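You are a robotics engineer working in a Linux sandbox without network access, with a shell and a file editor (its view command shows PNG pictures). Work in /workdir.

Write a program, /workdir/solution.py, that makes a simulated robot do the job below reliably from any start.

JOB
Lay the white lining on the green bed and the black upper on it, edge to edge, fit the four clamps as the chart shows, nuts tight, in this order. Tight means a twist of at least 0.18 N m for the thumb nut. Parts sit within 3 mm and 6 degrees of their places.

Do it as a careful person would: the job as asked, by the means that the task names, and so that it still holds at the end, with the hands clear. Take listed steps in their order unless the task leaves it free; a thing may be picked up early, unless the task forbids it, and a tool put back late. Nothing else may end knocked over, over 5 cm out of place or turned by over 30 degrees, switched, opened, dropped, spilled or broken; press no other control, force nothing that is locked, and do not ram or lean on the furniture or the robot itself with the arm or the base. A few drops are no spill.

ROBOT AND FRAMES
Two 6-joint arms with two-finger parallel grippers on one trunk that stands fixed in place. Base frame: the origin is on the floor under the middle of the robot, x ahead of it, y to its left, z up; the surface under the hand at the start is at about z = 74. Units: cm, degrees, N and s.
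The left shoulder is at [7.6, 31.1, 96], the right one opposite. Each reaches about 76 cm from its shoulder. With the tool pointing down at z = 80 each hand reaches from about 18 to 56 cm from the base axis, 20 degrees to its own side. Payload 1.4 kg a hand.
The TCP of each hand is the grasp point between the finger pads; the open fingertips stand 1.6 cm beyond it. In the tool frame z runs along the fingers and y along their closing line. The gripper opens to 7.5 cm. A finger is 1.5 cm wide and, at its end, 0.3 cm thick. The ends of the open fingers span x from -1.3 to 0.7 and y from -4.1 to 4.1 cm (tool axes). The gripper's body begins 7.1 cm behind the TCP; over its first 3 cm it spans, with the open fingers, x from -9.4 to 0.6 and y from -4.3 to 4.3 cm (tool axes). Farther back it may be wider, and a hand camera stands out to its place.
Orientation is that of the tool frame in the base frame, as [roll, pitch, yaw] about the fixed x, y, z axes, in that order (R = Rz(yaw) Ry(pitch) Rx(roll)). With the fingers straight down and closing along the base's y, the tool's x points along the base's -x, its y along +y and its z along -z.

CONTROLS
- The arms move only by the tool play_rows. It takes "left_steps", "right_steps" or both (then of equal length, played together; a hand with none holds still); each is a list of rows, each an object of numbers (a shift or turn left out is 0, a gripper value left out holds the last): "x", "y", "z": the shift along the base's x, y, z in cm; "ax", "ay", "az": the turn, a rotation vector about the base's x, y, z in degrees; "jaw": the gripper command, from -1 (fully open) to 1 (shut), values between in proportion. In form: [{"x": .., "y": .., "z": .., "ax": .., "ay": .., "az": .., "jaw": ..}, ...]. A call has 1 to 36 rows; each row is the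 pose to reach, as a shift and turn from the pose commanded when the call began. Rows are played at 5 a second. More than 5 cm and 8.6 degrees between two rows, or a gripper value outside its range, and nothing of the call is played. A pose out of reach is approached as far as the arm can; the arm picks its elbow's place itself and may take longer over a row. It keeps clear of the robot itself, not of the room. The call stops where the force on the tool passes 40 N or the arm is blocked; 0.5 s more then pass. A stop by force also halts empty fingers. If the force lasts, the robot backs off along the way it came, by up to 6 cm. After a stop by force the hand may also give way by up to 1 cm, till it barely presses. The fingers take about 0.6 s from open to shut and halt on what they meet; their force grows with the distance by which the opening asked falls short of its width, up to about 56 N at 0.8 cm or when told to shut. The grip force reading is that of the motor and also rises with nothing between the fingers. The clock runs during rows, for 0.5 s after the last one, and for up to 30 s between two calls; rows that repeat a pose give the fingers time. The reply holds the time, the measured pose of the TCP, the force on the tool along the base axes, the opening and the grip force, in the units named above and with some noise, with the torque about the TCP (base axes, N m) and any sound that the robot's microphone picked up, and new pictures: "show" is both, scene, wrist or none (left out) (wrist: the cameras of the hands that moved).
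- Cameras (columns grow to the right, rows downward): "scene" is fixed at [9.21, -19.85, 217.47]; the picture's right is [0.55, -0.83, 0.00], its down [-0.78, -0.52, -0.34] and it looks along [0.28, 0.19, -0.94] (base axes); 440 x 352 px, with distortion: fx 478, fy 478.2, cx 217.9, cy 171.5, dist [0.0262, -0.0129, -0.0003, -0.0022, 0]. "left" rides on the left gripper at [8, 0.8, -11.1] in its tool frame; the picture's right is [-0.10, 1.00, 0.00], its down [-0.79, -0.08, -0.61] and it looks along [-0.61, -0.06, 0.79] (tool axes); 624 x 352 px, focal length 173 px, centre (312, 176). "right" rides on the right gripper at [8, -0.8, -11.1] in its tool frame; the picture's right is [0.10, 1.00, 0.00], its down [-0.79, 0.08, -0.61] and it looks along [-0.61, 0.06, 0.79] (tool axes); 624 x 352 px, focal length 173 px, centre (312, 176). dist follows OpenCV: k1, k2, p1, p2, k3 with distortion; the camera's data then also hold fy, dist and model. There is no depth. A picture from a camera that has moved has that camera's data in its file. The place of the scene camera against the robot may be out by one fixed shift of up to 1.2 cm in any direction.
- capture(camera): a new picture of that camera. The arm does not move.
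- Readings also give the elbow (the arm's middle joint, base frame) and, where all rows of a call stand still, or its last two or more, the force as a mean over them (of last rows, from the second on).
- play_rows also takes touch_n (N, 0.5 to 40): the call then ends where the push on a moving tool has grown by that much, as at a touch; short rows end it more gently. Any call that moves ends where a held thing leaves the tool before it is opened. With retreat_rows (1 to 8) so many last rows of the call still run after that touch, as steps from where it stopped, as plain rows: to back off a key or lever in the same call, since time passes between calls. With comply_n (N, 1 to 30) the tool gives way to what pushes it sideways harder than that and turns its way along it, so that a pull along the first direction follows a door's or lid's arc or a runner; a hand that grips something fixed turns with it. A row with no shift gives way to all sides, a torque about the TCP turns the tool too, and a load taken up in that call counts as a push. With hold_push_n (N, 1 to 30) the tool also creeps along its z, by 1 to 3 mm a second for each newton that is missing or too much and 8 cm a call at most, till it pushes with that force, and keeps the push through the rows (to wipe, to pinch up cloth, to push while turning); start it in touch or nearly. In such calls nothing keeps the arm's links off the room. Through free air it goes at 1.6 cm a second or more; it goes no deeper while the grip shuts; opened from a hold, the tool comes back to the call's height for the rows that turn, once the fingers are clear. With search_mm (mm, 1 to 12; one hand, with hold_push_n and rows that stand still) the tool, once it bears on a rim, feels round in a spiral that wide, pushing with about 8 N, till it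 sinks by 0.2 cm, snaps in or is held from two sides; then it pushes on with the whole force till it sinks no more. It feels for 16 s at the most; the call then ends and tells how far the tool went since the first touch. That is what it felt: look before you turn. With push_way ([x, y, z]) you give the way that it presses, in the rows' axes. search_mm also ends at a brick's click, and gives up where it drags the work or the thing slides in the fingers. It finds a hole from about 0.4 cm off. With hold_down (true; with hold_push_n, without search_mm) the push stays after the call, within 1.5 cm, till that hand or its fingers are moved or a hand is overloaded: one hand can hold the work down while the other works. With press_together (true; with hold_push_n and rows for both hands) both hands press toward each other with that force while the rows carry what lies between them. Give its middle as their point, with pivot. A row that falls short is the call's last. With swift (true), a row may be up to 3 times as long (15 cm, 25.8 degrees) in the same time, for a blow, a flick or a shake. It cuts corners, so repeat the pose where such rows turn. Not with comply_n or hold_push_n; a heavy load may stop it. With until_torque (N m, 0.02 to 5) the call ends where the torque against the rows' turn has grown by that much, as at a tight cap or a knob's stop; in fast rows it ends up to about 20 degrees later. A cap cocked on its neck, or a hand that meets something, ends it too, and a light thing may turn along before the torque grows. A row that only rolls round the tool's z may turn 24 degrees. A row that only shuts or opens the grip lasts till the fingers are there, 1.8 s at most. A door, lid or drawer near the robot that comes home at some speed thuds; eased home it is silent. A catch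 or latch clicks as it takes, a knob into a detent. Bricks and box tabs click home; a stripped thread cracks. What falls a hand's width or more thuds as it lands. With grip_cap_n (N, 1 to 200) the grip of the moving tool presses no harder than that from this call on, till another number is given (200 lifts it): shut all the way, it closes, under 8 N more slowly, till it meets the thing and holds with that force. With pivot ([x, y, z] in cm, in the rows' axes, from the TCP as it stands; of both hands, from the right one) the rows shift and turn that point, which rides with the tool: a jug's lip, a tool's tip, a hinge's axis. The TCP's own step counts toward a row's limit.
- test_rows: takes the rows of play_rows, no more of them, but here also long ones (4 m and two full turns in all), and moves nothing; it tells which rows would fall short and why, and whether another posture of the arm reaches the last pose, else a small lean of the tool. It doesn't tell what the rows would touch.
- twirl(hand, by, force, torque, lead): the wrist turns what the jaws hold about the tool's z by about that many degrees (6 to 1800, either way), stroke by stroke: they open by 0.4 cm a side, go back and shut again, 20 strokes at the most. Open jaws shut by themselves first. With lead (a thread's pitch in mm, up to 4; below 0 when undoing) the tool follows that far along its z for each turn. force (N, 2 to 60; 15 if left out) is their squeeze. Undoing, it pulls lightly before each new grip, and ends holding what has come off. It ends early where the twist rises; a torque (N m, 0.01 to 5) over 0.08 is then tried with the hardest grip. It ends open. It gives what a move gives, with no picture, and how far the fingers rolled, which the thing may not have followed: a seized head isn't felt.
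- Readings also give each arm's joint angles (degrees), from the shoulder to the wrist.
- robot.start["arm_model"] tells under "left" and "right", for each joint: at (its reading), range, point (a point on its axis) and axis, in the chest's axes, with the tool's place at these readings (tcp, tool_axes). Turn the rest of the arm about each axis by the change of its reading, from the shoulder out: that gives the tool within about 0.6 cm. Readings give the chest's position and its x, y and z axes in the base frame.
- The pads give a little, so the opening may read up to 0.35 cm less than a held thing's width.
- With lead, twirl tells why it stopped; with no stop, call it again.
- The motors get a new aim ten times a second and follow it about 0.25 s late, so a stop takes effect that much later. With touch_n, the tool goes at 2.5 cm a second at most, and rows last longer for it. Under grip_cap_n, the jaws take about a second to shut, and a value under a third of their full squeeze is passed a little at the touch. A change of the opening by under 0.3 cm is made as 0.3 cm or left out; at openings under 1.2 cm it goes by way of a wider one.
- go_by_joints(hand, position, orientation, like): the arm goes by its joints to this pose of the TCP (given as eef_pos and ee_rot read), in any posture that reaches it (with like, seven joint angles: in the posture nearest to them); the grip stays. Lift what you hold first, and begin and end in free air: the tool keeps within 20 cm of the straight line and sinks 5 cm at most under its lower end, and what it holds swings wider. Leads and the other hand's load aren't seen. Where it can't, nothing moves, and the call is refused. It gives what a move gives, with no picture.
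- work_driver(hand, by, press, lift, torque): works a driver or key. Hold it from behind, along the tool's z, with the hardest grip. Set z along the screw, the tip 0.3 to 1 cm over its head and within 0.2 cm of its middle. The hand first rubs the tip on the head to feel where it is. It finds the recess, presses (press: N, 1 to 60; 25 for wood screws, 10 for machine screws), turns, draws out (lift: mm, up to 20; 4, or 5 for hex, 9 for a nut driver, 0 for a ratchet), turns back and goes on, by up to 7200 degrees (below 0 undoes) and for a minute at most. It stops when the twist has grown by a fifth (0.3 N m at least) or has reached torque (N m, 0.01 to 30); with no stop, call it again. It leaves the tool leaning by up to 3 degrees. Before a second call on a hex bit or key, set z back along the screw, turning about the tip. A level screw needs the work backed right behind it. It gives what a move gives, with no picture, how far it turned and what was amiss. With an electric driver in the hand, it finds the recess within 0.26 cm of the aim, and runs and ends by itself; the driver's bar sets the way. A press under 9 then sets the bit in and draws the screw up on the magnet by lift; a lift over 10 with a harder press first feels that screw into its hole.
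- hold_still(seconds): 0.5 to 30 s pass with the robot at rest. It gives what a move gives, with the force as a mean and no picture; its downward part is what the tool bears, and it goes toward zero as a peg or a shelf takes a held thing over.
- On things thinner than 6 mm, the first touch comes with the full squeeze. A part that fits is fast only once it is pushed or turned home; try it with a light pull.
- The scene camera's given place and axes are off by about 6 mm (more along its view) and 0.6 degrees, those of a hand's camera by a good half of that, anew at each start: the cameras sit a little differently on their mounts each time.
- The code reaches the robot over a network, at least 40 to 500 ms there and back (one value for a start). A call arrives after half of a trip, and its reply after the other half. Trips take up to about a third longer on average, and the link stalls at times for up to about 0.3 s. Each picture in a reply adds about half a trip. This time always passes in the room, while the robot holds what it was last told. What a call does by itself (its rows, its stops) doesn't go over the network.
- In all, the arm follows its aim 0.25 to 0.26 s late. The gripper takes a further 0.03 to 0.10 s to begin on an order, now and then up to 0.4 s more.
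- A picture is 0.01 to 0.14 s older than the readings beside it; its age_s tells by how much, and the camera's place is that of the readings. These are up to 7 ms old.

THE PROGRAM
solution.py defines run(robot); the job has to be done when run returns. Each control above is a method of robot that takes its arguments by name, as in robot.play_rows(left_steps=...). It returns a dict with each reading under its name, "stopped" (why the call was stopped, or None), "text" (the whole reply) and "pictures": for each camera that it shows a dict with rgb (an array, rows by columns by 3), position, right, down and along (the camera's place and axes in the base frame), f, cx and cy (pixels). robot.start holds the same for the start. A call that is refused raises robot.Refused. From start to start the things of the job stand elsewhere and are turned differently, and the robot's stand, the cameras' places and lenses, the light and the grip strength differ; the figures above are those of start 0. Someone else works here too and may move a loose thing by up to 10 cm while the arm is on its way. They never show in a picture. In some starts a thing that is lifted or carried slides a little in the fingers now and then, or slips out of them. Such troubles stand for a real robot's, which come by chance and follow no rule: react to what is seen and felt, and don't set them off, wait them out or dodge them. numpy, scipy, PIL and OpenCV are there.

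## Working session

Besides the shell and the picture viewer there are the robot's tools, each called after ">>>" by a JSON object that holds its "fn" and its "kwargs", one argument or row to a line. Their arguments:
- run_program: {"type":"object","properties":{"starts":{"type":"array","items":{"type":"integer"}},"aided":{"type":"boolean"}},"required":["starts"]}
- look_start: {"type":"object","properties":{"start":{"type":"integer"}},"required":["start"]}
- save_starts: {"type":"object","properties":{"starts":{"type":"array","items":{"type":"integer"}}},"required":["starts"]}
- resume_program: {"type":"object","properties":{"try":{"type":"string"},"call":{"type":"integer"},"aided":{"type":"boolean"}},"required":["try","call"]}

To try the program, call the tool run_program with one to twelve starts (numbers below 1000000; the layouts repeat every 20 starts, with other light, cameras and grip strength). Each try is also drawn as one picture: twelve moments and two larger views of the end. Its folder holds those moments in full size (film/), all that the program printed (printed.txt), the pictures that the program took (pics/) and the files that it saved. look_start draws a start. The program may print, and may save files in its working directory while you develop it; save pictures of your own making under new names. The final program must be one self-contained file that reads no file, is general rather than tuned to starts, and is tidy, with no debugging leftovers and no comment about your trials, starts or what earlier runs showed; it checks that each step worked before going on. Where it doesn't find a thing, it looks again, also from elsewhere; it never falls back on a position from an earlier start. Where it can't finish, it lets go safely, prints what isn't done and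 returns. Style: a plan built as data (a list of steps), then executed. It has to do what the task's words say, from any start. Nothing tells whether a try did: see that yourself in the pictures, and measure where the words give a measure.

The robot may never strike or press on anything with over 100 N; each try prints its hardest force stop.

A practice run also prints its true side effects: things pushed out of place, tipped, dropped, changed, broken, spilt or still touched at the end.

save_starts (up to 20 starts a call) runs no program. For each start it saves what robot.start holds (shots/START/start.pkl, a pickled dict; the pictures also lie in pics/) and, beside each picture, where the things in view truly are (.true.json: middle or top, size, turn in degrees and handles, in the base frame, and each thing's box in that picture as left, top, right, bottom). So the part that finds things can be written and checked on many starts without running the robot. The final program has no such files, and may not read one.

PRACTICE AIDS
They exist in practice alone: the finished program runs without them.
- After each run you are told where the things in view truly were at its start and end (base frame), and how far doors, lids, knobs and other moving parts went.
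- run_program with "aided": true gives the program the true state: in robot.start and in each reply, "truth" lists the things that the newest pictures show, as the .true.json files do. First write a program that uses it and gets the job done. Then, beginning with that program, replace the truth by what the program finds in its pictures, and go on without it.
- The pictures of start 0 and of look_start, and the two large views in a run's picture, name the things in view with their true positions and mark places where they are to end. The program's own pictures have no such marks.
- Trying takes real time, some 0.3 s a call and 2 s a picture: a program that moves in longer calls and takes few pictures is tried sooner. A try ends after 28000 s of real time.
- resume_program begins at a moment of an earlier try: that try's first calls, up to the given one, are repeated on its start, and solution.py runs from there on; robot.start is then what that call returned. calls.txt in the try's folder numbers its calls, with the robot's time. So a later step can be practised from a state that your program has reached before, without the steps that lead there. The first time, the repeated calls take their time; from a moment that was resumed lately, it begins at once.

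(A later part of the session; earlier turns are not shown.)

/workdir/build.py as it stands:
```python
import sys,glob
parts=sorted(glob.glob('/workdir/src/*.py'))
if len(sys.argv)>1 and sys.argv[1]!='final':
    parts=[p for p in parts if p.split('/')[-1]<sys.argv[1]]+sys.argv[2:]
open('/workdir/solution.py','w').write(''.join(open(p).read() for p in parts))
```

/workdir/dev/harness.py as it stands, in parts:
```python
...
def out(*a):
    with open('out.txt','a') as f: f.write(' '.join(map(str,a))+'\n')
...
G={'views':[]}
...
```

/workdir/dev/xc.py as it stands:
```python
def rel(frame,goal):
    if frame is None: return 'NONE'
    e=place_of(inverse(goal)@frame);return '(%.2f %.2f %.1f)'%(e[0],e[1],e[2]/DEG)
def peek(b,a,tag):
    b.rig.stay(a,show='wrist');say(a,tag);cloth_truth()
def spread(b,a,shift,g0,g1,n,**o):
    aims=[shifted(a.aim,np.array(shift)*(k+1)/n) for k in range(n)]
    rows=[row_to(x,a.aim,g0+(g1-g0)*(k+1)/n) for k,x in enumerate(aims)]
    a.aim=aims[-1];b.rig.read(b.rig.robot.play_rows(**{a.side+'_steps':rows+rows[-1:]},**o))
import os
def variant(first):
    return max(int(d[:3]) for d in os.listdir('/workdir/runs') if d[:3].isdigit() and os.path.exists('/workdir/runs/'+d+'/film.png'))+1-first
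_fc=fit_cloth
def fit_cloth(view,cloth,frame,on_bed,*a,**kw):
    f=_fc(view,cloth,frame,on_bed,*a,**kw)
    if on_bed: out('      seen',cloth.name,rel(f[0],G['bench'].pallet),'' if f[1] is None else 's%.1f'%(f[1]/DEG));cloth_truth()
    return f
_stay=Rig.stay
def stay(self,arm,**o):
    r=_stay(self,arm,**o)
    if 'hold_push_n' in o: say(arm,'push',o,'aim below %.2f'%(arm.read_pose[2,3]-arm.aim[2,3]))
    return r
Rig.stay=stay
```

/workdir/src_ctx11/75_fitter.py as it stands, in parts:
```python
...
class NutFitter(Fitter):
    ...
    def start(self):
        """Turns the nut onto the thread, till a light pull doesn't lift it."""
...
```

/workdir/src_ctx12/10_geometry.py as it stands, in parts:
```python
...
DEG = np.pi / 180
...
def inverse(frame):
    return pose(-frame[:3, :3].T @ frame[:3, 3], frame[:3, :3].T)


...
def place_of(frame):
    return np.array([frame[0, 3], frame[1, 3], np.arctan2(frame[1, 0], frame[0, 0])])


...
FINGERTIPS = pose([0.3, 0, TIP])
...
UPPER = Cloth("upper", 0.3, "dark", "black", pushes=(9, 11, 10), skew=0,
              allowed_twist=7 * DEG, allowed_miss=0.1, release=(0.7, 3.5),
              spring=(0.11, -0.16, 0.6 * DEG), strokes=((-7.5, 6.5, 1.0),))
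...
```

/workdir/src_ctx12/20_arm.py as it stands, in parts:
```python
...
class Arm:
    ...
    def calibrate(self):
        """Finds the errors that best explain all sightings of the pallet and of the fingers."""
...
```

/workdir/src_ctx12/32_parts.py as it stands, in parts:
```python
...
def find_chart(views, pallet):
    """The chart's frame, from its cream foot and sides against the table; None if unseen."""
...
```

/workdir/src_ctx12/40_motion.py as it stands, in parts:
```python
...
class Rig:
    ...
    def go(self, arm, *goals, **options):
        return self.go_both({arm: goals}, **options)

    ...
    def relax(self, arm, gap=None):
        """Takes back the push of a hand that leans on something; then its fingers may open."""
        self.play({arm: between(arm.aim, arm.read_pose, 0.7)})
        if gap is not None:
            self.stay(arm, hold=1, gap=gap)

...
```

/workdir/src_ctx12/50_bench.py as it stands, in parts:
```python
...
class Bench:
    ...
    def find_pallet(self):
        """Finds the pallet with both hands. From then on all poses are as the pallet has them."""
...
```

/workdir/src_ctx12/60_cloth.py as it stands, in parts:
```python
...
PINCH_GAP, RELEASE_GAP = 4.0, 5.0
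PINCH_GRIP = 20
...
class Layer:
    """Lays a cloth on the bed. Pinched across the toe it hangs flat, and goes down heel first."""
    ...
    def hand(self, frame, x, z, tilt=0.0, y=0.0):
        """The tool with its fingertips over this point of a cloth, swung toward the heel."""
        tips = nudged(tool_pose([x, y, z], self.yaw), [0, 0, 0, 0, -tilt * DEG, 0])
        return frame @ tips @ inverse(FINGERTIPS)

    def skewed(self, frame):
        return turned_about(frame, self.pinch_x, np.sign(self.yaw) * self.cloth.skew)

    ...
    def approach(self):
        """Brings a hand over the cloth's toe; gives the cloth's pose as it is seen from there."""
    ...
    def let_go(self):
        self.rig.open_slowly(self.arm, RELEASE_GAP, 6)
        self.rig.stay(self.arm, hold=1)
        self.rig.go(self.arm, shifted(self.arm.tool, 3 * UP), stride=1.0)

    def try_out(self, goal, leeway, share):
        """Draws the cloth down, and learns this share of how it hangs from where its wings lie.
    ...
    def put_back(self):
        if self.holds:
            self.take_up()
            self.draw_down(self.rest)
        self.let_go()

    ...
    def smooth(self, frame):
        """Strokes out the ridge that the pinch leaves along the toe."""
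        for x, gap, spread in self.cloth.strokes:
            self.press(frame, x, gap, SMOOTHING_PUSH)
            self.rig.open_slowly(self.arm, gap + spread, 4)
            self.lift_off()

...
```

View /tmp/m.png

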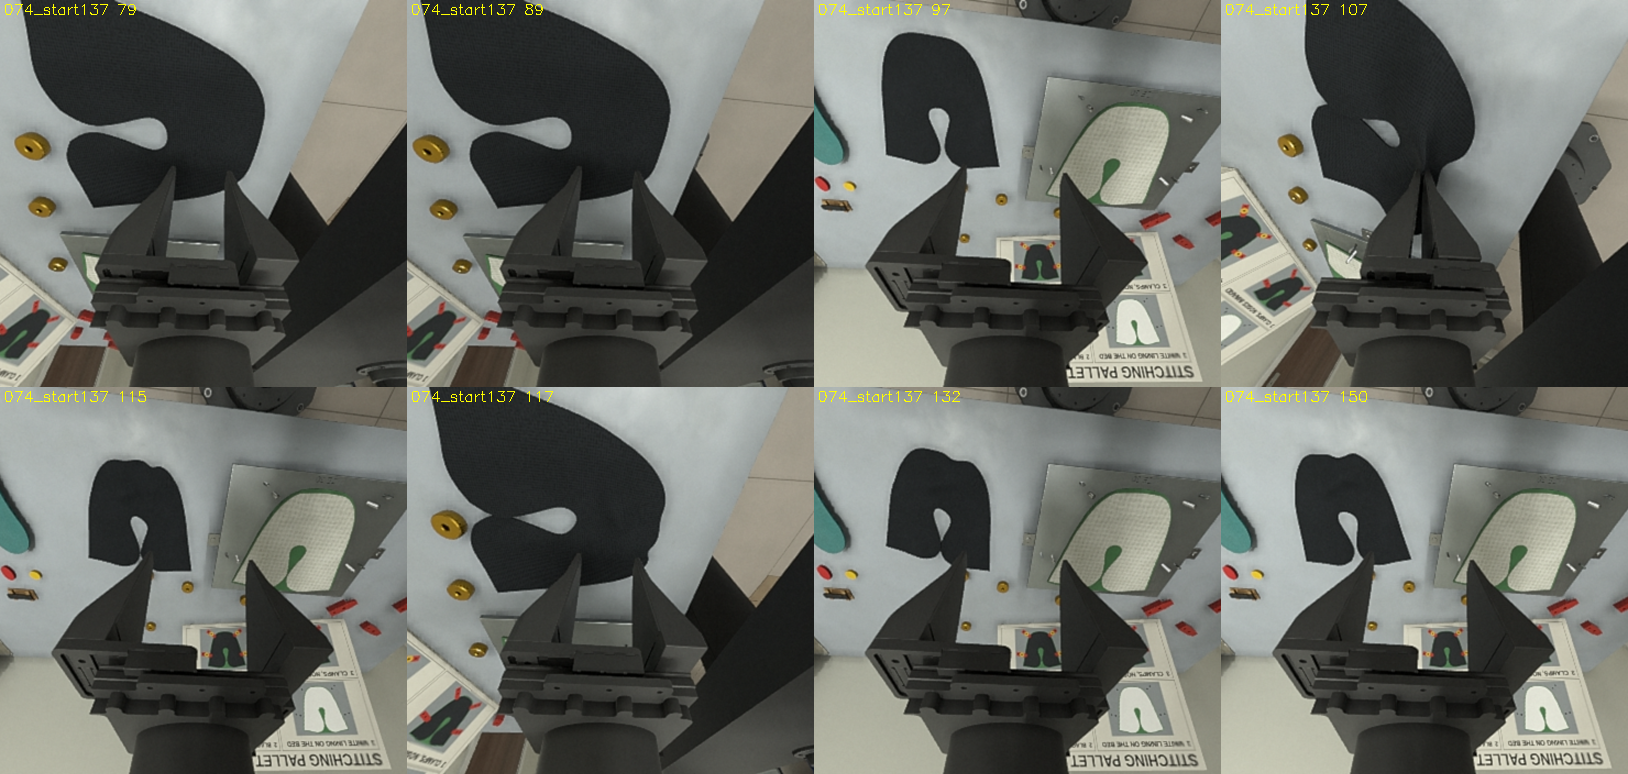

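```bash
cd /workdir && cat > dev/x26.py <<'E'
WALL=1500
def pinch2(self,frame,push,dy):
    arm, x, frame = self.arm, self.pinch_x, self.skewed(frame)
    self.offset = np.zeros(3)
    self.rig.go(arm, self.hand(frame, x, 3,0,dy), self.hand(frame, x, 0.6,0,dy), gap=PINCH_GAP)
    self.rig.stay(arm, hold=7, hold_push_n=push)
    self.pinch_y = (inverse(frame) @ arm.tool @ FINGERTIPS)[1, 3]
    G['at']=(inverse(frame) @ arm.tool @ FINGERTIPS)[:2, 3]
    self.rig.stay(arm, hold=1, hold_push_n=push, gap=0, grip_cap_n=PINCH_GRIP)
    G['g0']=arm.gap
    if self.holds:
        self.rig.go(arm, self.hand(frame, x, 2,0,dy), self.hand(frame, x + 1, 4, 5,dy), stride=1.5)
    G['g1']=arm.gap
    if not self.holds:
        self.rig.relax(arm);self.let_go();return False
    self.rig.go(arm, self.hand(frame, x + 5, 10, 20,dy), self.way_back[0])
    return self.holds
def experiment(b,st):
    b.find_pallet();b.find_chart();b.calibrate('right')
    rng=np.random.default_rng(int(abs(G['robot'].start['left_eef_pos'][0])*1000+G['robot'].start['pictures']['left']['rgb'].sum())%2**31)
    L=Layer(b,UPPER)
    for k in range(8):
        frame=L.approach();sm=k>0 and rng.random()<0.5
        if sm:
            try: L.smooth(frame)
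            except Trouble as t: out('X smooth trouble',t);sm=2
            frame=L.approach()
        _,sp0=G['fit']
        push=int(rng.choice([9,11,13]));dx=rng.uniform(-0.5,1.0);dy=rng.uniform(-0.8,0.8)
        L.pinch_x=max(L.pinch_x,-6)+dx if L.pinch_x<-5.9 or dx>0 else L.pinch_x
        try: ok=pinch2(L,frame,push,dy)
        except Trouble as t:
            out('X trouble',t);L.let_go();continue
        t=s=np.nan
        if ok:
            L.try_out(frame,1,0.9);f,sp=G['fit']
            if f is not None: t,s=place_of(inverse(G['aim'])@f)[2]/DEG,sp/DEG
            g=L.arm.gap
            L.put_back()
        out('X',k,int(sm),push,'%.2f %.2f %.1f %d %.2f %.2f %.1f %.1f %d'%(*G['at'],sp0/DEG,ok,G['g0'],G['g1'],t,s,np.sign(L.yaw)))
E
python3 build.py 99 dev/harness.py dev/xc.py dev/xp.py dev/xk.py dev/x26.py && python3 -c "import solution"
```

```text
(no output)
```

>>> {"fn": "run_program", "kwargs": {
  "starts": [137,123,134,139,107,101,108,111,113,106,122,110],
  "aided": true
}}

```text
start 137: the program ran to its end; ended at 510 s after 188 calls; force stops 0; side effects: none; picture: runs/075_start137/film.png
truly, at the start (base frame, cm): junior lining middle [35.2, 31.0, 74.1], its own corners [[43.5, 20.1, 74.1], [43.5, 41.9, 74.1], [25.4, 35.8, 74.1], [25.4, 26.2, 74.1]], 100% lying open; junior upper middle [35.2, -32.0, 74.2], its own corners [[43.5, -42.9, 74.2], [43.5, -21.1, 74.2], [25.4, -27.2, 74.2], [25.4, -36.8, 74.2]], 100% lying open; finger clamp middle [50.0, 40.6, 74.8], turned -50.0 degrees; finger clamp middle [59.7, 29.0, 74.8], turned -117.0 degrees; finger clamp middle [49.3, 31.7, 74.8], turned -29.0 degrees; finger clamp middle [52.2, 16.3, 74.8], turned -42.0 degrees; thumb nut middle [64.4, -30.1, 74.7],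 turned 100.0 degrees; thumb nut middle [47.3, -29.7, 74.7], turned -73.0 degrees; thumb nut middle [52.5, -7.3, 74.7], turned -39.0 degrees; thumb nut middle [49.7, -21.0, 74.7], turned -24.0 degrees; chart middle [69.6, 0.6, 87.3], turned -81.0 degrees
truly, at the end (base frame, cm): junior lining middle [35.2, 31.0, 74.1], its own corners [[43.5, 20.1, 74.1], [43.5, 41.9, 74.1], [25.4, 35.8, 74.1], [25.4, 26.2, 74.1]], 100% lying open; junior upper middle [36.6, -31.4, 74.3], its own corners [[44.2, -42.8, 74.2], [45.1, -20.7, 74.2], [27.1, -26.5, 74.2], [26.7, -35.4, 74.6]], 100% lying open; finger clamp middle [50.0, 40.6, 74.8], turned -50.0 degrees; finger clamp middle [59.7, 29.0, 74.8], turned -117.0 degrees; finger clamp middle [49.3, 31.7, 74.8], turned -29.0 degrees; finger clamp middle [52.2, 16.3, 74.8], turned -42.0 degrees; thumb nut middle [64.4, -30.1, 74.7], turned 100.0 degrees; thumb nut middle [47.3, -29.7, 74.7], turned -73.0 degrees; thumb nut middle [52.5, -7.3, 74.7], turned -39.0 degrees; thumb nut middle [49.7, -21.0, 74.7], turned -24.0 degrees; left insole middle [34.3, -53.7, 75.2], turned -90.0 degrees; side pad middle [49.5, -53.5, 74.4], turned -90.0 degrees; left midsole middle [34.3, -63.5, 74.7], turned -90.0 degrees; ball pad middle [49.5, -59.0, 74.4], turned -90.0 degrees; shank middle [55.7, -59.0, 75.2], turned 0.0 degrees; shank rest middle [55.7, -59.0, 74.5], turned -90.0 degrees

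start 123: the program ran to its end; ended at 560 s after 188 calls; force stops 0; side effects: none; picture: runs/075_start123/film.png
truly, at the start (base frame, cm): junior lining middle [40.2, 31.0, 74.1], its own corners [[48.5, 20.1, 74.1], [48.5, 41.9, 74.1], [30.4, 35.8, 74.1], [30.4, 26.2, 74.1]], 100% lying open; junior upper middle [40.2, -32.0, 74.2], its own corners [[48.5, -42.9, 74.2], [48.5, -21.1, 74.2], [30.4, -27.2, 74.2], [30.4, -36.8, 74.2]], 100% lying open; finger clamp middle [58.0, 8.2, 74.8], turned 61.0 degrees; finger clamp middle [52.8, 32.3, 74.8], turned 101.0 degrees; finger clamp middle [76.4, 34.3, 74.8], turned -61.0 degrees; finger clamp middle [62.8, 34.7, 74.8], turned -92.0 degrees; thumb nut middle [38.6, -46.8, 74.7], turned -60.0 degrees; thumb nut middle [58.1, -18.2, 74.7], turned -63.0 degrees; thumb nut middle [59.8, -31.9, 74.7], turned -108.0 degrees; thumb nut middle [54.5, -37.0, 74.7], turned 166.0 degrees
truly, at the end (base frame, cm): junior lining middle [40.2, 31.0, 74.1], its own corners [[48.5, 20.1, 74.1], [48.5, 41.9, 74.1], [30.4, 35.8, 74.1], [30.4, 26.2, 74.1]], 100% lying open; junior upper middle [41.7, -31.1, 74.3], its own corners [[50.8, -40.4, 74.2], [49.6, -20.5, 74.2], [32.0, -27.3, 74.2], [32.3, -36.1, 74.2]], 100% lying open; finger clamp middle [58.0, 8.2, 74.8], turned 61.0 degrees; finger clamp middle [52.8, 32.3, 74.8], turned 101.0 degrees; finger clamp middle [76.4, 34.3, 74.8], turned -61.0 degrees; finger clamp middle [62.8, 34.7, 74.8], turned -92.0 degrees; thumb nut middle [38.6, -46.8, 74.7], turned -60.0 degrees; thumb nut middle [58.1, -18.2, 74.7], turned -63.0 degrees; thumb nut middle [59.8, -31.9, 74.7], turned -108.0 degrees; thumb nut middle [54.5, -37.0, 74.7], turned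 166.0 degrees; left insole middle [39.3, -53.7, 75.2], turned -90.0 degrees; insole rest middle [39.3, -53.7, 74.5], turned -90.0 degrees; side pad middle [54.5, -53.5, 74.4], turned -90.0 degrees; left midsole middle [39.3, -63.5, 74.7], turned -90.0 degrees; ball pad middle [54.5, -59.0, 74.4], turned -90.0 degrees; shank middle [60.7, -59.0, 75.2], turned 0.0 degrees

start 134: the program ran to its end; ended at 461 s after 173 calls; force stops 0; side effects: none; picture: runs/075_start134/film.png
truly, at the start (base frame, cm): junior lining middle [30.2, 31.0, 74.1], its own corners [[38.5, 20.1, 74.1], [38.5, 41.9, 74.1], [20.4, 35.8, 74.1], [20.4, 26.2, 74.1]], 100% lying open; junior upper middle [30.2, -32.0, 74.2], its own corners [[38.5, -42.9, 74.2], [38.5, -21.1, 74.2], [20.4, -27.2, 74.2], [20.4, -36.8, 74.2]], 100% lying open; finger clamp middle [53.9, 24.4, 74.8], turned 5.0 degrees; finger clamp middle [63.4, 24.7, 74.8], turned 124.0 degrees; finger clamp middle [47.5, -5.0, 74.8], turned -3.0 degrees; finger clamp middle [43.9, 25.9, 74.8], turned 118.0 degrees; thumb nut middle [43.0, -45.1, 74.7], turned 62.0 degrees; thumb nut middle [64.4, -31.8, 74.7], turned -97.0 degrees; thumb nut middle [49.1, -33.7, 74.7], turned -24.0 degrees; thumb nut middle [42.2, -22.1, 74.7], turned -128.0 degrees; left insole middle [29.3, -53.7, 75.2], turned -90.0 degrees; insole rest middle [29.3, -53.7, 74.5], turned -90.0 degrees; chart middle [64.8, -2.9, 87.3], turned -82.0 degrees; side pad middle [44.5, -53.5, 74.4], turned -90.0 degrees
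truly, at the end (base frame, cm): junior lining middle [30.2, 31.0, 74.1], its own corners [[38.5, 20.1, 74.1], [38.5, 41.9, 74.1], [20.4, 35.8, 74.1], [20.4, 26.2, 74.1]], 100% lying open; junior upper middle [31.6, -31.0, 74.3], its own corners [[39.2, -42.3, 74.2], [40.3, -20.6, 74.2], [22.3, -26.4, 74.2], [21.7, -34.8, 74.2]], 100% lying open; finger clamp middle [53.9, 24.4, 74.8], turned 5.0 degrees; finger clamp middle [63.4, 24.7, 74.8], turned 124.0 degrees; finger clamp middle [47.5, -5.0, 74.8], turned -3.0 degrees; finger clamp middle [43.9, 25.9, 74.8], turned 118.0 degrees; thumb nut middle [43.0, -45.1, 74.7], turned 62.0 degrees; thumb nut middle [64.4, -31.8, 74.7], turned -97.0 degrees; thumb nut middle [49.1, -33.7, 74.7], turned -24.0 degrees; thumb nut middle [42.2, -22.1, 74.7], turned -128.0 degrees; left insole middle [29.3, -53.7, 75.2], turned -90.0 degrees; side pad middle [44.5, -53.5, 74.4], turned -90.0 degrees; left midsole middle [29.3, -63.5, 74.7], turned -90.0 degrees; ball pad middle [44.5, -59.0, 74.4], turned -90.0 degrees; shank middle [50.7, -59.0, 75.2], turned 0.0 degrees; shank rest middle [50.7, -59.0, 74.5], turned -90.0 degrees

start 139: the program ran to its end; ended at 475 s after 170 calls; force stops 0; side effects: none; picture: runs/075_start139/film.png
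truly, at the start (base frame, cm): junior lining middle [30.2, 36.0, 74.1], its own corners [[38.5, 25.1, 74.1], [38.5, 46.9, 74.1], [20.4, 40.8, 74.1], [20.4, 31.2, 74.1]], 100% lying open; junior upper middle [30.2, -27.0, 74.2], its own corners [[38.5, -37.9, 74.2], [38.5, -16.1, 74.2], [20.4, -22.2, 74.2], [20.4, -31.8, 74.2]], 100% lying open; finger clamp middle [43.6, 27.4, 74.8], turned -140.0 degrees; finger clamp middle [66.9, 32.6, 74.8], turned 85.0 degrees; finger clamp middle [53.2, 32.0, 74.8], turned 73.0 degrees; finger clamp middle [49.8, 16.8, 74.8], turned -128.0 degrees; thumb nut middle [53.4, -37.0, 74.7], turned -170.0 degrees; thumb nut middle [50.0, -4.0, 74.7], turned -149.0 degrees; thumb nut middle [43.2, -23.2, 74.7], turned 151.0 degrees; thumb nut middle [49.3, -18.6, 74.7], turned -90.0 degrees; left insole middle [29.4, -48.7, 75.2], turned -90.0 degrees; left midsole middle [29.4, -58.5, 74.7], turned -90.0 degrees; side pad middle [44.5, -48.5, 74.4], turned -90.0 degrees; ball pad middle [44.5, -54.0, 74.4], turned -90.0 degrees; heel cushion middle [44.5, -60.0, 74.4], turned -90.0 degrees; left outsole middle [29.4, -69.0, 74.5], turned -90.0 degrees
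truly, at the end (base frame, cm): junior lining middle [30.2, 36.0, 74.1], its own corners [[38.5, 25.1, 74.1], [38.5, 46.9, 74.1], [20.4, 40.8, 74.1], [20.4, 31.2, 74.1]], 100% lying open; junior upper middle [31.8, -26.2, 74.3], its own corners [[40.0, -37.3, 74.2], [39.9, -15.0, 74.2], [22.5, -21.5, 74.2], [22.1, -30.5, 74.2]], 100% lying open; finger clamp middle [43.6, 27.4, 74.8], turned -140.0 degrees; finger clamp middle [66.9, 32.6, 74.8], turned 85.0 degrees; finger clamp middle [53.2, 32.0, 74.8], turned 73.0 degrees; finger clamp middle [49.8, 16.8, 74.8], turned -128.0 degrees; thumb nut middle [53.4, -37.0, 74.7], turned -170.0 degrees; thumb nut middle [50.0, -4.0, 74.7], turned -149.0 degrees; thumb nut middle [43.2, -23.2, 74.7], turned 151.0 degrees; thumb nut middle [49.3, -18.6, 74.7], turned -90.0 degrees; left insole middle [29.4, -48.7, 75.2], turned -90.0 degrees; side pad middle [44.5, -48.5, 74.4], turned -90.0 degrees; ball pad middle [44.5, -54.0, 74.4], turned -90.0 degrees; shank middle [50.7, -54.0, 75.2], turned 0.0 degrees; shank rest middle [50.7, -54.0, 74.5], turned -90.0 degrees; heel cushion middle [44.5, -60.0, 74.4], turned -90.0 degrees

start 107: the program ran to its end; ended at 462 s after 167 calls; force stops 0; side effects: none; picture: runs/075_start107/film.png
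truly, at the start (base frame, cm): junior lining middle [35.2, 26.0, 74.1], its own corners [[43.5, 15.1, 74.1], [43.5, 36.9, 74.1], [25.4, 30.8, 74.1], [25.4, 21.2, 74.1]], 100% lying open; junior upper middle [35.2, -37.0, 74.2], its own corners [[43.5, -47.9, 74.2], [43.5, -26.1, 74.2], [25.4, -32.2, 74.2], [25.4, -41.8, 74.2]], 100% lying open; finger clamp middle [49.7, 18.2, 74.8], turned -6.0 degrees; finger clamp middle [55.3, 12.1, 74.8], turned 151.0 degrees; finger clamp middle [53.5, 28.5, 74.8], turned 158.0 degrees; finger clamp middle [55.9, -10.2, 74.8], turned -102.0 degrees; thumb nut middle [70.8, -33.3, 74.7], turned -28.0 degrees; thumb nut middle [55.9, -37.7, 74.7], turned -115.0 degrees; thumb nut middle [47.4, -46.4, 74.7], turned 154.0 degrees; thumb nut middle [56.7, -20.7, 74.7], turned 149.0 degrees; chart middle [70.4, -5.5, 87.3], turned -90.0 degrees; left insole middle [34.3, -58.7, 75.2], turned -90.0 degrees
truly, at the end (base frame, cm): junior lining middle [35.2, 26.0, 74.1], its own corners [[43.5, 15.1, 74.1], [43.5, 36.9, 74.1], [25.4, 30.8, 74.1], [25.4, 21.2, 74.1]], 100% lying open; junior upper middle [37.1, -36.1, 74.3], its own corners [[45.0, -47.1, 74.2], [45.5, -25.3, 74.2], [27.5, -31.4, 74.2], [27.4, -40.4, 74.2]], 100% lying open; finger clamp middle [49.7, 18.2, 74.8], turned -6.0 degrees; finger clamp middle [55.3, 12.1, 74.8], turned 151.0 degrees; finger clamp middle [53.5, 28.5, 74.8], turned 158.0 degrees; finger clamp middle [55.9, -10.2, 74.8], turned -102.0 degrees; thumb nut middle [70.8, -33.3, 74.7], turned -28.0 degrees; thumb nut middle [55.9, -37.7, 74.7], turned -115.0 degrees; thumb nut middle [47.4, -46.4, 74.7], turned 154.0 degrees; thumb nut middle [56.7, -20.7, 74.7], turned 149.0 degrees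; left insole middle [34.3, -58.7, 75.2], turned -90.0 degrees; side pad middle [49.5, -58.5, 74.4], turned -90.0 degrees; left midsole middle [34.3, -68.5, 74.7], turned -90.0 degrees; ball pad middle [49.5, -64.0, 74.4], turned -90.0 degrees; shank middle [55.7, -64.0, 75.2], turned 0.0 degrees; shank rest middle [55.7, -64.0, 74.5], turned -90.0 degrees

start 101: the program ran to its end; ended at 482 s after 162 calls; force stops 0; side effects: none; picture: runs/075_start101/film.png
truly, at the start (base frame, cm): junior lining middle [30.2, 31.0, 74.1], its own corners [[38.5, 20.1, 74.1], [38.5, 41.9, 74.1], [20.4, 35.8, 74.1], [20.4, 26.2, 74.1]], 100% lying open; junior upper middle [30.2, -32.0, 74.2], its own corners [[38.5, -42.9, 74.2], [38.5, -21.1, 74.2], [20.4, -27.2, 74.2], [20.4, -36.8, 74.2]], 100% lying open; finger clamp middle [63.4, 26.4, 74.8], turned -21.0 degrees; finger clamp middle [52.5, 20.3, 74.8], turned 63.0 degrees; finger clamp middle [51.6, 8.0, 74.8], turned -14.0 degrees; finger clamp middle [45.0, 29.9, 74.8], turned -57.0 degrees; thumb nut middle [41.8, -21.5, 74.7], turned 72.0 degrees; thumb nut middle [51.4, -5.9, 74.7], turned -49.0 degrees; thumb nut middle [43.7, -37.9, 74.7], turned 90.0 degrees; thumb nut middle [54.7, -39.3, 74.7], turned -81.0 degrees; chart middle [67.0, -1.8, 87.3], turned -92.0 degrees; left insole middle [29.3, -53.7, 75.2], turned -90.0 degrees
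truly, at the end (base frame, cm): junior lining middle [30.2, 31.0, 74.1], its own corners [[38.5, 20.1, 74.1], [38.5, 41.9, 74.1], [20.4, 35.8, 74.1], [20.4, 26.2, 74.1]], 100% lying open; junior upper middle [31.3, -31.0, 74.3], its own corners [[39.7, -41.9, 74.2], [38.9, -20.0, 74.2], [21.6, -26.7, 74.2], [21.7, -35.6, 74.2]], 100% lying open; finger clamp middle [63.4, 26.4, 74.8], turned -21.0 degrees; finger clamp middle [52.5, 20.3, 74.8], turned 63.0 degrees; finger clamp middle [51.6, 8.0, 74.8], turned -14.0 degrees; finger clamp middle [45.0, 29.9, 74.8], turned -57.0 degrees; thumb nut middle [41.8, -21.5, 74.7], turned 72.0 degrees; thumb nut middle [51.4, -5.9, 74.7], turned -49.0 degrees; thumb nut middle [43.7, -37.9, 74.7], turned 90.0 degrees; thumb nut middle [54.7, -39.3, 74.7], turned -81.0 degrees; left insole middle [29.3, -53.7, 75.2], turned -90.0 degrees; side pad middle [44.5, -53.5, 74.4], turned -90.0 degrees; ball pad middle [44.5, -59.0, 74.4], turned -90.0 degrees; shank middle [50.7, -59.0, 75.2], turned 0.0 degrees; shank rest middle [50.7, -59.0, 74.5], turned -90.0 degrees; heel cushion middle [44.5, -65.0, 74.4], turned -90.0 degrees

start 108: the program ran to its end; ended at 577 s after 183 calls; force stops 0; side effects: none; picture: runs/075_start108/film.png
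truly, at the start (base frame, cm): junior lining middle [30.2, 21.0, 74.1], its own corners [[38.5, 10.1, 74.1], [38.5, 31.9, 74.1], [20.4, 25.8, 74.1], [20.4, 16.2, 74.1]], 100% lying open; junior upper middle [30.2, -42.0, 74.2], its own corners [[38.5, -52.9, 74.2], [38.5, -31.1, 74.2], [20.4, -37.2, 74.2], [20.4, -46.8, 74.2]], 100% lying open; finger clamp middle [49.1, 12.5, 74.8], turned -64.0 degrees; finger clamp middle [41.6, 10.3, 74.8], turned -83.0 degrees; finger clamp middle [46.8, 24.3, 74.8], turned -72.0 degrees; finger clamp middle [52.4, 0.7, 74.8], turned 100.0 degrees; thumb nut middle [55.9, -41.1, 74.7], turned 1.0 degrees; thumb nut middle [45.5, -54.0, 74.7], turned -179.0 degrees; thumb nut middle [52.0, -28.5, 74.7], turned -19.0 degrees; thumb nut middle [49.3, -43.6, 74.7], turned 54.0 degrees; left insole middle [29.3, -63.7, 75.2], turned -90.0 degrees; left midsole middle [29.3, -73.5, 74.7], turned -90.0 degrees; heel cushion middle [44.5, -75.0, 74.4], turned -90.0 degrees; shank middle [50.7, -69.0, 75.2], turned 0.0 degrees; shank rest middle [50.7, -69.0, 74.5], turned -90.0 degrees; left outsole middle [29.3, -84.0, 74.5], turned -90.0 degrees
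truly, at the end (base frame, cm): junior lining middle [30.2, 21.0, 74.1], its own corners [[38.5, 10.1, 74.1], [38.5, 31.9, 74.1], [20.4, 25.8, 74.1], [20.4, 16.2, 74.1]], 100% lying open; junior upper middle [31.7, -41.4, 74.3], its own corners [[38.6, -53.2, 74.2], [40.3, -30.5, 74.2], [22.6, -36.6, 74.2], [21.8, -44.7, 74.2]], 100% lying open; finger clamp middle [49.1, 12.5, 74.8], turned -64.0 degrees; finger clamp middle [41.6, 10.3, 74.8], turned -83.0 degrees; finger clamp middle [46.8, 24.3, 74.8], turned -72.0 degrees; finger clamp middle [52.4, 0.7, 74.8], turned 100.0 degrees; thumb nut middle [55.9, -41.1, 74.7], turned 1.0 degrees; thumb nut middle [45.5, -54.0, 74.7], turned -179.0 degrees; thumb nut middle [52.0, -28.5, 74.7], turned -19.0 degrees; thumb nut middle [49.3, -43.6, 74.7], turned 54.0 degrees; left insole middle [29.3, -63.7, 75.2], turned -90.0 degrees; side pad middle [44.5, -63.5, 74.4], turned -90.0 degrees; left midsole middle [29.3, -73.5, 74.7], turned -90.0 degrees; ball pad middle [44.5, -69.0, 74.4], turned -90.0 degrees; shank middle [50.7, -69.0, 75.2], turned 0.0 degrees; shank rest middle [50.7, -69.0, 74.5], turned -90.0 degrees

start 111: the program ran to its end; ended at 579 s after 198 calls; force stops 0; side effects: none; picture: runs/075_start111/film.png
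truly, at the start (base frame, cm): junior lining middle [30.2, 21.0, 74.1], its own corners [[38.5, 10.1, 74.1], [38.5, 31.9, 74.1], [20.4, 25.8, 74.1], [20.4, 16.2, 74.1]], 100% lying open; junior upper middle [30.2, -42.0, 74.2], its own corners [[38.5, -52.9, 74.2], [38.5, -31.1, 74.2], [20.4, -37.2, 74.2], [20.4, -46.8, 74.2]], 100% lying open; finger clamp middle [46.5, 25.4, 74.8], turned -145.0 degrees; finger clamp middle [42.3, 17.3, 74.8], turned -80.0 degrees; finger clamp middle [49.7, -3.5, 74.8], turned -23.0 degrees; finger clamp middle [49.2, -24.7, 74.8], turned 28.0 degrees; thumb nut middle [48.4, -44.4, 74.7], turned -97.0 degrees; thumb nut middle [51.9, -12.2, 74.7], turned -108.0 degrees; thumb nut middle [48.7, -49.4, 74.7], turned -66.0 degrees; thumb nut middle [46.9, -36.8, 74.7], turned 70.0 degrees; left insole middle [29.3, -63.7, 75.2], turned -90.0 degrees; chart middle [66.6, -7.7, 87.3], turned -93.0 degrees; side pad middle [44.5, -63.5, 74.4], turned -90.0 degrees
truly, at the end (base frame, cm): junior lining middle [30.2, 21.0, 74.1], its own corners [[38.5, 10.1, 74.1], [38.5, 31.9, 74.1], [20.4, 25.8, 74.1], [20.4, 16.2, 74.1]], 100% lying open; junior upper middle [32.1, -41.3, 74.3], its own corners [[40.0, -52.6, 74.2], [40.7, -30.7, 74.2], [22.5, -36.4, 74.2], [22.3, -45.5, 74.2]], 100% lying open; finger clamp middle [46.5, 25.4, 74.8], turned -145.0 degrees; finger clamp middle [42.3, 17.3, 74.8], turned -80.0 degrees; finger clamp middle [49.7, -3.5, 74.8], turned -23.0 degrees; finger clamp middle [49.2, -24.7, 74.8], turned 28.0 degrees; thumb nut middle [48.4, -44.4, 74.7], turned -97.0 degrees; thumb nut middle [51.9, -12.2, 74.7], turned -108.0 degrees; thumb nut middle [48.7, -49.4, 74.7], turned -66.0 degrees; thumb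 nut middle [46.9, -36.8, 74.7], turned 70.0 degrees; left insole middle [29.3, -63.7, 75.2], turned -90.0 degrees; side pad middle [44.5, -63.5, 74.4], turned -90.0 degrees; left midsole middle [29.3, -73.5, 74.7], turned -90.0 degrees; ball pad middle [44.5, -69.0, 74.4], turned -90.0 degrees; shank middle [50.7, -69.0, 75.2], turned 0.0 degrees; shank rest middle [50.7, -69.0, 74.5], turned -90.0 degrees

start 113: the program ran to its end; ended at 451 s after 173 calls; force stops 0; side effects: none; picture: runs/075_start113/film.png
truly, at the start (base frame, cm): junior lining middle [35.2, 31.0, 74.1], its own corners [[43.5, 20.1, 74.1], [43.5, 41.9, 74.1], [25.4, 35.8, 74.1], [25.4, 26.2, 74.1]], 100% lying open; junior upper middle [35.2, -32.0, 74.2], its own corners [[43.5, -42.9, 74.2], [43.5, -21.1, 74.2], [25.4, -27.2, 74.2], [25.4, -36.8, 74.2]], 100% lying open; finger clamp middle [61.6, 16.7, 74.8], turned -113.0 degrees; finger clamp middle [51.9, 17.1, 74.8], turned -1.0 degrees; finger clamp middle [49.8, 39.9, 74.8], turned -165.0 degrees; finger clamp middle [68.2, 36.2, 74.8], turned -120.0 degrees; thumb nut middle [54.5, -29.5, 74.7], turned -25.0 degrees; thumb nut middle [54.3, -3.7, 74.7], turned 148.0 degrees; thumb nut middle [55.3, -11.4, 74.7], turned 120.0 degrees; thumb nut middle [45.9, -21.2, 74.7], turned -119.0 degrees; chart middle [71.9, -9.6, 87.3], turned -92.0 degrees
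truly, at the end (base frame, cm): junior lining middle [35.2, 31.0, 74.1], its own corners [[43.5, 20.1, 74.1], [43.5, 41.9, 74.1], [25.4, 35.8, 74.1], [25.4, 26.2, 74.1]], 100% lying open; junior upper middle [36.9, -31.9, 74.3], its own corners [[46.0, -42.3, 74.2], [43.6, -20.0, 74.2], [27.7, -28.2, 74.2], [27.6, -37.2, 74.3]], 100% lying open; finger clamp middle [61.6, 16.7, 74.8], turned -113.0 degrees; finger clamp middle [51.9, 17.1, 74.8], turned -1.0 degrees; finger clamp middle [49.8, 39.9, 74.8], turned -165.0 degrees; finger clamp middle [68.2, 36.2, 74.8], turned -120.0 degrees; thumb nut middle [54.5, -29.5, 74.7], turned -25.0 degrees; thumb nut middle [54.3, -3.7, 74.7], turned 148.0 degrees; thumb nut middle [55.3, -11.4, 74.7], turned 120.0 degrees; thumb nut middle [45.9, -21.2, 74.7], turned -119.0 degrees; left insole middle [34.3, -53.7, 75.2], turned -90.0 degrees; side pad middle [49.5, -53.5, 74.4], turned -90.0 degrees; left midsole middle [34.3, -63.5, 74.7], turned -90.0 degrees; ball pad middle [49.5, -59.0, 74.4], turned -90.0 degrees; shank middle [55.7, -59.0, 75.2], turned 0.0 degrees; shank rest middle [55.7, -59.0, 74.5], turned -90.0 degrees

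start 106: the program ran to its end; ended at 486 s after 187 calls; force stops 0; side effects: none; picture: runs/075_start106/film.png
truly, at the start (base frame, cm): junior lining middle [35.2, 31.0, 74.1], its own corners [[43.5, 20.1, 74.1], [43.5, 41.9, 74.1], [25.4, 35.8, 74.1], [25.4, 26.2, 74.1]], 100% lying open; junior upper middle [35.2, -32.0, 74.2], its own corners [[43.5, -42.9, 74.2], [43.5, -21.1, 74.2], [25.4, -27.2, 74.2], [25.4, -36.8, 74.2]], 100% lying open; finger clamp middle [54.3, 26.6, 74.8], turned 153.0 degrees; finger clamp middle [56.5, 4.0, 74.8], turned 73.0 degrees; finger clamp middle [48.0, 29.6, 74.8], turned -98.0 degrees; finger clamp middle [58.1, 13.2, 74.8], turned 94.0 degrees; thumb nut middle [62.1, -36.5, 74.7], turned -95.0 degrees; thumb nut middle [54.3, -10.9, 74.7], turned -20.0 degrees; thumb nut middle [58.5, -28.2, 74.7], turned 129.0 degrees; thumb nut middle [53.5, -28.3, 74.7], turned -175.0 degrees; left insole middle [34.3, -53.7, 75.2], turned -90.0 degrees; left midsole middle [34.3, -63.5, 74.7], turned -90.0 degrees; side pad middle [49.5, -53.5, 74.4], turned -90.0 degrees; ball pad middle [49.5, -59.0, 74.4], turned -90.0 degrees; left outsole middle [34.3, -74.0, 74.5], turned -90.0 degrees; heel cushion middle [49.5, -65.0, 74.4], turned -90.0 degrees
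truly, at the end (base frame, cm): junior lining middle [35.2, 31.0, 74.1], its own corners [[43.5, 20.1, 74.1], [43.5, 41.9, 74.1], [25.4, 35.8, 74.1], [25.4, 26.2, 74.1]], 100% lying open; junior upper middle [36.9, -31.2, 74.3], its own corners [[44.0, -43.0, 74.2], [45.8, -20.6, 74.2], [28.1, -26.2, 74.2], [26.9, -34.6, 74.2]], 100% lying open; finger clamp middle [54.3, 26.6, 74.8], turned 153.0 degrees; finger clamp middle [56.5, 4.0, 74.8], turned 73.0 degrees; finger clamp middle [48.0, 29.6, 74.8], turned -98.0 degrees; finger clamp middle [58.1, 13.2, 74.8], turned 94.0 degrees; thumb nut middle [62.1, -36.5, 74.7], turned -95.0 degrees; thumb nut middle [54.3, -10.9, 74.7], turned -20.0 degrees; thumb nut middle [58.5, -28.2, 74.7], turned 129.0 degrees; thumb nut middle [53.5, -28.3, 74.7], turned -175.0 degrees; left insole middle [34.3, -53.7, 75.2], turned -90.0 degrees; side pad middle [49.5, -53.5, 74.4], turned -90.0 degrees; left midsole middle [34.3, -63.5, 74.7], turned -90.0 degrees; ball pad middle [49.5, -59.0, 74.4], turned -90.0 degrees; shank middle [55.7, -59.0, 75.2], turned 0.0 degrees; shank rest middle [55.7, -59.0, 74.5], turned -90.0 degrees

start 122: the program ran to its end; ended at 584 s after 180 calls; force stops 0; side effects: none; picture: runs/075_start122/film.png
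truly, at the start (base frame, cm): junior lining middle [40.2, 21.0, 74.1], its own corners [[48.5, 10.1, 74.1], [48.5, 31.9, 74.1], [30.4, 25.8, 74.1], [30.4, 16.2, 74.1]], 100% lying open; junior upper middle [40.2, -42.0, 74.2], its own corners [[48.5, -52.9, 74.2], [48.5, -31.1, 74.2], [30.4, -37.2, 74.2], [30.4, -46.8, 74.2]], 100% lying open; finger clamp middle [59.7, -0.6, 74.8], turned -104.0 degrees; finger clamp middle [53.9, 18.8, 74.8], turned 162.0 degrees; finger clamp middle [74.8, 23.6, 74.8], turned 68.0 degrees; finger clamp middle [58.4, 11.9, 74.8], turned 11.0 degrees; thumb nut middle [69.1, -46.5, 74.7], turned 69.0 degrees; thumb nut middle [55.6, -29.5, 74.7], turned -82.0 degrees; thumb nut middle [54.4, -52.5, 74.7], turned 59.0 degrees; thumb nut middle [59.7, -22.3, 74.7], turned -123.0 degrees
truly, at the end (base frame, cm): junior lining middle [40.2, 21.0, 74.1], its own corners [[48.5, 10.1, 74.1], [48.5, 31.9, 74.1], [30.4, 25.8, 74.1], [30.4, 16.2, 74.1]], 100% lying open; junior upper middle [41.8, -40.9, 74.3], its own corners [[49.6, -52.0, 74.2], [49.8, -30.1, 74.2], [32.4, -36.2, 74.2], [32.1, -45.2, 74.2]], 100% lying open; finger clamp middle [59.7, -0.6, 74.8], turned -104.0 degrees; finger clamp middle [53.9, 18.8, 74.8], turned 162.0 degrees; finger clamp middle [74.8, 23.6, 74.8], turned 68.0 degrees; finger clamp middle [58.4, 11.9, 74.8], turned 11.0 degrees; thumb nut middle [69.1, -46.5, 74.7], turned 69.0 degrees; thumb nut middle [55.6, -29.5, 74.7], turned -82.0 degrees; thumb nut middle [54.4, -52.5, 74.7], turned 59.0 degrees; thumb nut middle [59.7, -22.3, 74.7], turned -123.0 degrees; left insole middle [39.3, -63.7, 75.2], turned -90.0 degrees; side pad middle [54.5, -63.5, 74.4], turned -90.0 degrees; left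 midsole middle [39.3, -73.5, 74.7], turned -90.0 degrees; ball pad middle [54.5, -69.0, 74.4], turned -90.0 degrees; shank middle [60.7, -69.0, 75.2], turned 0.0 degrees; shank rest middle [60.7, -69.0, 74.5], turned -90.0 degrees

start 110: the program ran to its end; ended at 453 s after 167 calls; force stops 0; side effects: none; picture: runs/075_start110/film.png
truly, at the start (base frame, cm): junior lining middle [30.2, 36.0, 74.1], its own corners [[38.5, 25.1, 74.1], [38.5, 46.9, 74.1], [20.4, 40.8, 74.1], [20.4, 31.2, 74.1]], 100% lying open; junior upper middle [30.2, -27.0, 74.2], its own corners [[38.5, -37.9, 74.2], [38.5, -16.1, 74.2], [20.4, -22.2, 74.2], [20.4, -31.8, 74.2]], 100% lying open; finger clamp middle [46.5, 26.7, 74.8], turned -66.0 degrees; finger clamp middle [43.1, 36.8, 74.8], turned 57.0 degrees; finger clamp middle [49.2, 15.7, 74.8], turned -101.0 degrees; finger clamp middle [52.1, 42.2, 74.8], turned -160.0 degrees; thumb nut middle [49.4, 1.6, 74.7], turned 31.0 degrees; thumb nut middle [52.0, -27.0, 74.7], turned -54.0 degrees; thumb nut middle [57.1, -22.0, 74.7], turned -66.0 degrees; thumb nut middle [48.9, -45.3, 74.7], turned 131.0 degrees; chart middle [63.6, 4.6, 87.3], turned -93.0 degrees
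truly, at the end (base frame, cm): junior lining middle [30.2, 36.0, 74.1], its own corners [[38.5, 25.1, 74.1], [38.5, 46.9, 74.1], [20.4, 40.8, 74.1], [20.4, 31.2, 74.1]], 100% lying open; junior upper middle [31.3, -25.8, 74.3], its own corners [[39.6, -36.7, 74.2], [39.5, -14.7, 74.2], [21.6, -21.2, 74.2], [21.6, -30.3, 74.3]], 100% lying open; finger clamp middle [46.5, 26.7, 74.8], turned -66.0 degrees; finger clamp middle [43.1, 36.8, 74.8], turned 57.0 degrees; finger clamp middle [49.2, 15.7, 74.8], turned -101.0 degrees; finger clamp middle [52.1, 42.2, 74.8], turned -160.0 degrees; thumb nut middle [49.4, 1.6, 74.7], turned 31.0 degrees; thumb nut middle [52.0, -27.0, 74.7], turned -54.0 degrees; thumb nut middle [57.1, -22.0, 74.7], turned -66.0 degrees; thumb nut middle [48.9, -45.3, 74.7], turned 131.0 degrees; left insole middle [29.3, -48.7, 75.2], turned -90.0 degrees; side pad middle [44.5, -48.5, 74.4], turned -90.0 degrees; left midsole middle [29.3, -58.5, 74.7], turned -90.0 degrees; ball pad middle [44.5, -54.0, 74.4], turned -90.0 degrees; shank middle [50.7, -54.0, 75.2], turned 0.0 degrees; shank rest middle [50.7, -54.0, 74.5], turned -90.0 degrees
```

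```bash
cd /workdir; for d in runs/075*; do echo ${d##*start}; grep "^X \|Error\|Trouble:" $d/out.txt | cut -c3-100 | tr '\n' '|' | sed 's/\b0\././g'; echo; done
```

```text
101
0 0 9 -6.07 .26 -.0 1 .36 .36 14.8 1.2 1|1 1 9 -5.04 .03 -.0 1 .36 .36 .2 .4 1|2 1 13 -5.82 .03 -.0 1 .40 .36 -3.3 -3.2 1|3 0 11 -5.33 .35 -.4 1 .40 .40 -4.2 1.2 1|4 0 11 -5.77 .24 1.6 0 1.37 1.37 nan nan 1|5 0 11 -5.85 -.12 .4 1 .43 .40 2.0 1.2 1|6 0 11 -6.04 -.52 .4 1 .40 .40 3.9 -.8 1|7 0 13 -6.05 -.48 .4 1 .40 .40 .6 -.0 1|
106
0 0 13 -5.51 -.32 -.0 1 .34 .34 -40.2 -3.2 1|1 1 9 -5.27 .21 -1.6 1 .38 .38 1.8 -.4 1|2 0 13 -5.23 .69 .8 1 .38 .38 6.8 .4 1|3 0 13 -5.27 -.02 .8 1 .38 .38 -4.5 1.2 1|4 1 13 -6.40 -.18 -.0 1 .40 .40 -7.0 1.2 1|5 1 11 -5.92 -.37 -.0 1 .36 .34 32.5 -.4 1|6 0 11 -5.27 -.71 .8 1 .40 .39 10.8 .4 1|7 1 13 -5.40 .13 -.0 1 .38 .38 -10.8 2.8 1|
107
0 0 9 -5.28 -.56 -.0 1 .36 .36 -2.6 .4 1|1 1 11 -5.40 -.46 -.0 1 .36 .36 3.6 .4 1|2 0 13 -6.32 -.56 .8 1 .41 .38 -3.4 -.0 1|3 1 9 -5.21 .77 -.0 1 .36 .36 4.3 -.0 1|4 0 13 -5.24 -.55 .8 1 .36 .36 -3.9 .4 1|5 0 13 -5.50 -.13 .4 1 .36 .36 4.5 -.0 1|6 0 9 -6.02 -.04 .4 1 .41 .38 -1.0 .4 1|7 0 11 -5.18 -.32 .4 1 .38 .36 -1.3 .8 1|
108
0 0 13 -5.21 -.72 .4 1 .36 .36 nan nan 1|1 1 13 -5.88 .32 -.0 1 .40 .40 -5.5 .4 -1|2 0 9 -5.02 -.20 .4 1 .36 .36 -.9 .8 1|3 1 9 -6.17 .49 -.0 1 .36 .36 4.4 .4 1|4 0 11 -5.65 -.83 .4 1 .40 .40 -4.6 -.0 1|5 1 11 -5.10 -.74 -.0 1 .36 .36 -.7 .8 1|6 0 13 -5.29 .46 .8 1 .36 .36 7.3 -.0 1|7 1 13 -5.45 -.04 .4 1 .36 .36 -2.8 2.0 1|
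110
0 0 13 -6.29 -.81 -.0 1 .37 .37 -5.8 .4 1|1 0 9 -6.49 -.14 -.0 1 .40 .37 4.4 .4 1|2 1 13 -5.32 -.20 -.0 1 .37 .37 -6.4 .4 1|3 0 13 -5.50 -.36 .4 1 .40 .40 .6 .4 1|4 0 13 -5.90 .52 .4 1 .50 .40 1.6 .4 1|5 1 13 -5.45 -.61 -.0 1 .37 .37 3.4 .4 1|6 0 13 -5.65 .25 .4 0 .96 .96 nan nan 1|7 1 13 -6.16 -.82 -.0 1 .37 .37 -6.3 -.0 1|
111
0 0 11 -5.02 .12 -.0 1 .37 .37 3.3 -.0 1|1 0 9 -5.05 -.88 .8 1 .37 .37 -4.9 .4 1|2 0 9 -5.05 -.55 .8 1 .37 .37 -3.6 .8 1|3 1 13 -6.33 .59 -.0 1 .37 .37 4.2 .4 1|4 1 9 -5.86 -1.19 -.0 1 .37 .37 -7.5 -.4 1|5 1 13 -6.39 -.93 .4 1 .37 .37 -5.1 -.0 1|6 1 11 -6.05 .44 -.0 1 .37 .37 2.3 .8 1|7 1 9 -5.86 -.06 -.0 1 .37 .37 -.5 .4 1|
113
0 0 13 -5.65 .15 -.0 1 .40 .40 -5.2 -.0 1|1 0 11 -5.06 -.11 1.2 1 .40 .40 -9.1 -1.6 1|2 1 9 -5.81 .57 -.4 1 .40 .40 -.9 -.0 1|3 1 9 -6.17 -.75 -.0 1 .40 .40 -5.9 -.0 1|4 0 9 -6.37 -.29 .4 1 .37 .37 -1.9 -.0 1|5 0 9 -6.33 .71 .4 1 .37 .37 1.2 -.0 1|6 1 11 -5.40 .56 -.0 1 .37 .37 -15.4 2.0 1|7 0 11 -5.34 .20 1.2 1 .37 .40 -4.1 3.6 1|
122
0 0 11 -5.97 -.57 -.0 0 .96 .96 nan nan 1|1 1 9 -6.34 -.14 -.0 1 .36 .36 2.7 .8 1|2 0 9 -5.66 .64 -.0 1 .38 .38 5.6 .4 1|3 1 9 -6.18 .11 -.0 1 .36 .36 4.6 -.0 1|4 0 13 -5.31 -.34 -.0 1 .36 .36 -.5 .4 1|5 1 11 -6.37 .31 -.0 1 .36 .36 4.6 .4 1|6 0 13 -5.50 .03 -.0 1 .38 .38 .3 .8 1|7 1 11 -5.12 .51 -.0 1 .36 .36 3.2 .4 1|
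123
0 0 9 -5.76 .08 -.0 0 .00 .00 nan nan 1|1 1 11 -6.41 -.09 -.0 1 .38 .36 2.6 .4 1|2 1 11 -5.89 .60 -.0 1 .39 .38 3.1 .8 1|3 1 13 -6.21 -.16 -.0 1 .39 .38 -.6 .8 1|4 0 9 -5.47 .84 .4 1 .38 .38 12.0 .4 1|5 1 13 -6.26 -.03 -.0 1 .38 .36 3.3 .8 1|6 1 9 -5.29 .42 -.0 1 .41 .41 5.3 -1.6 1|7 0 9 -5.80 .14 -.0 1 .36 .41 -6.9 -3.2 1|
134
0 0 11 -6.17 .58 -.0 1 .38 .37 8.5 .4 1|1 0 9 -5.71 -.10 -.0 1 .38 .37 -2.1 .4 1|2 1 11 -5.80 -.48 -.4 1 .35 .35 25.7 2.0 1|3 0 11 -6.44 .34 -.0 1 .38 .38 7.3 .4 1|4 0 11 -5.28 -.21 -.0 1 .40 .40 -4.3 1.2 1|5 0 13 -6.66 .56 .8 1 .38 .38 4.3 -.4 1|6 1 13 -5.58 .23 -.0 1 .34 .38 -13.9 2.0 1|7 1 11 -5.49 -.27 .4 1 .40 .40 -3.4 -2.8 1|
137
0 0 11 -5.17 .49 -.0 1 .38 .36 3.9 -.0 1|1 1 13 -5.16 -.49 -.0 1 .38 .36 1.3 .8 1|2 1 11 -6.28 -.11 -.0 1 .39 .38 -1.2 1.2 1|3 1 13 -5.99 .66 -.0 1 .38 .38 9.9 .8 1|4 0 11 -6.08 -.23 .4 1 .42 .40 -3.5 1.6 1|5 1 11 -5.77 .21 -.0 1 .44 .43 -37.2 3.6 1|6 0 9 -5.64 -.11 -.0 1 .48 .47 -31.7 2.4 1|7 0 11 -4.79 -.69 -.0 1 .40 .39 -.9 .8 1|
139
0 0 11 -6.23 -.71 -.0 1 .37 .37 -7.0 .4 1|1 1 13 -5.40 .33 -.0 1 .37 .37 -12.7 2.8 1|2 0 9 -5.22 .49 .8 1 .41 .37 -3.6 2.8 1|3 0 13 -6.40 -.80 1.2 1 .37 .37 -4.1 1.2 1|4 1 11 -5.65 .83 -.0 1 .37 .37 34.4 2.0 1|5 0 13 -5.80 .38 .8 1 .41 .41 7.5 1.6 1|6 0 11 -6.39 -.79 .8 1 .41 .41 -5.4 1.2 1|7 0 13 -5.96 .24 .8 1 .41 .37 2.7 1.6 1|
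```

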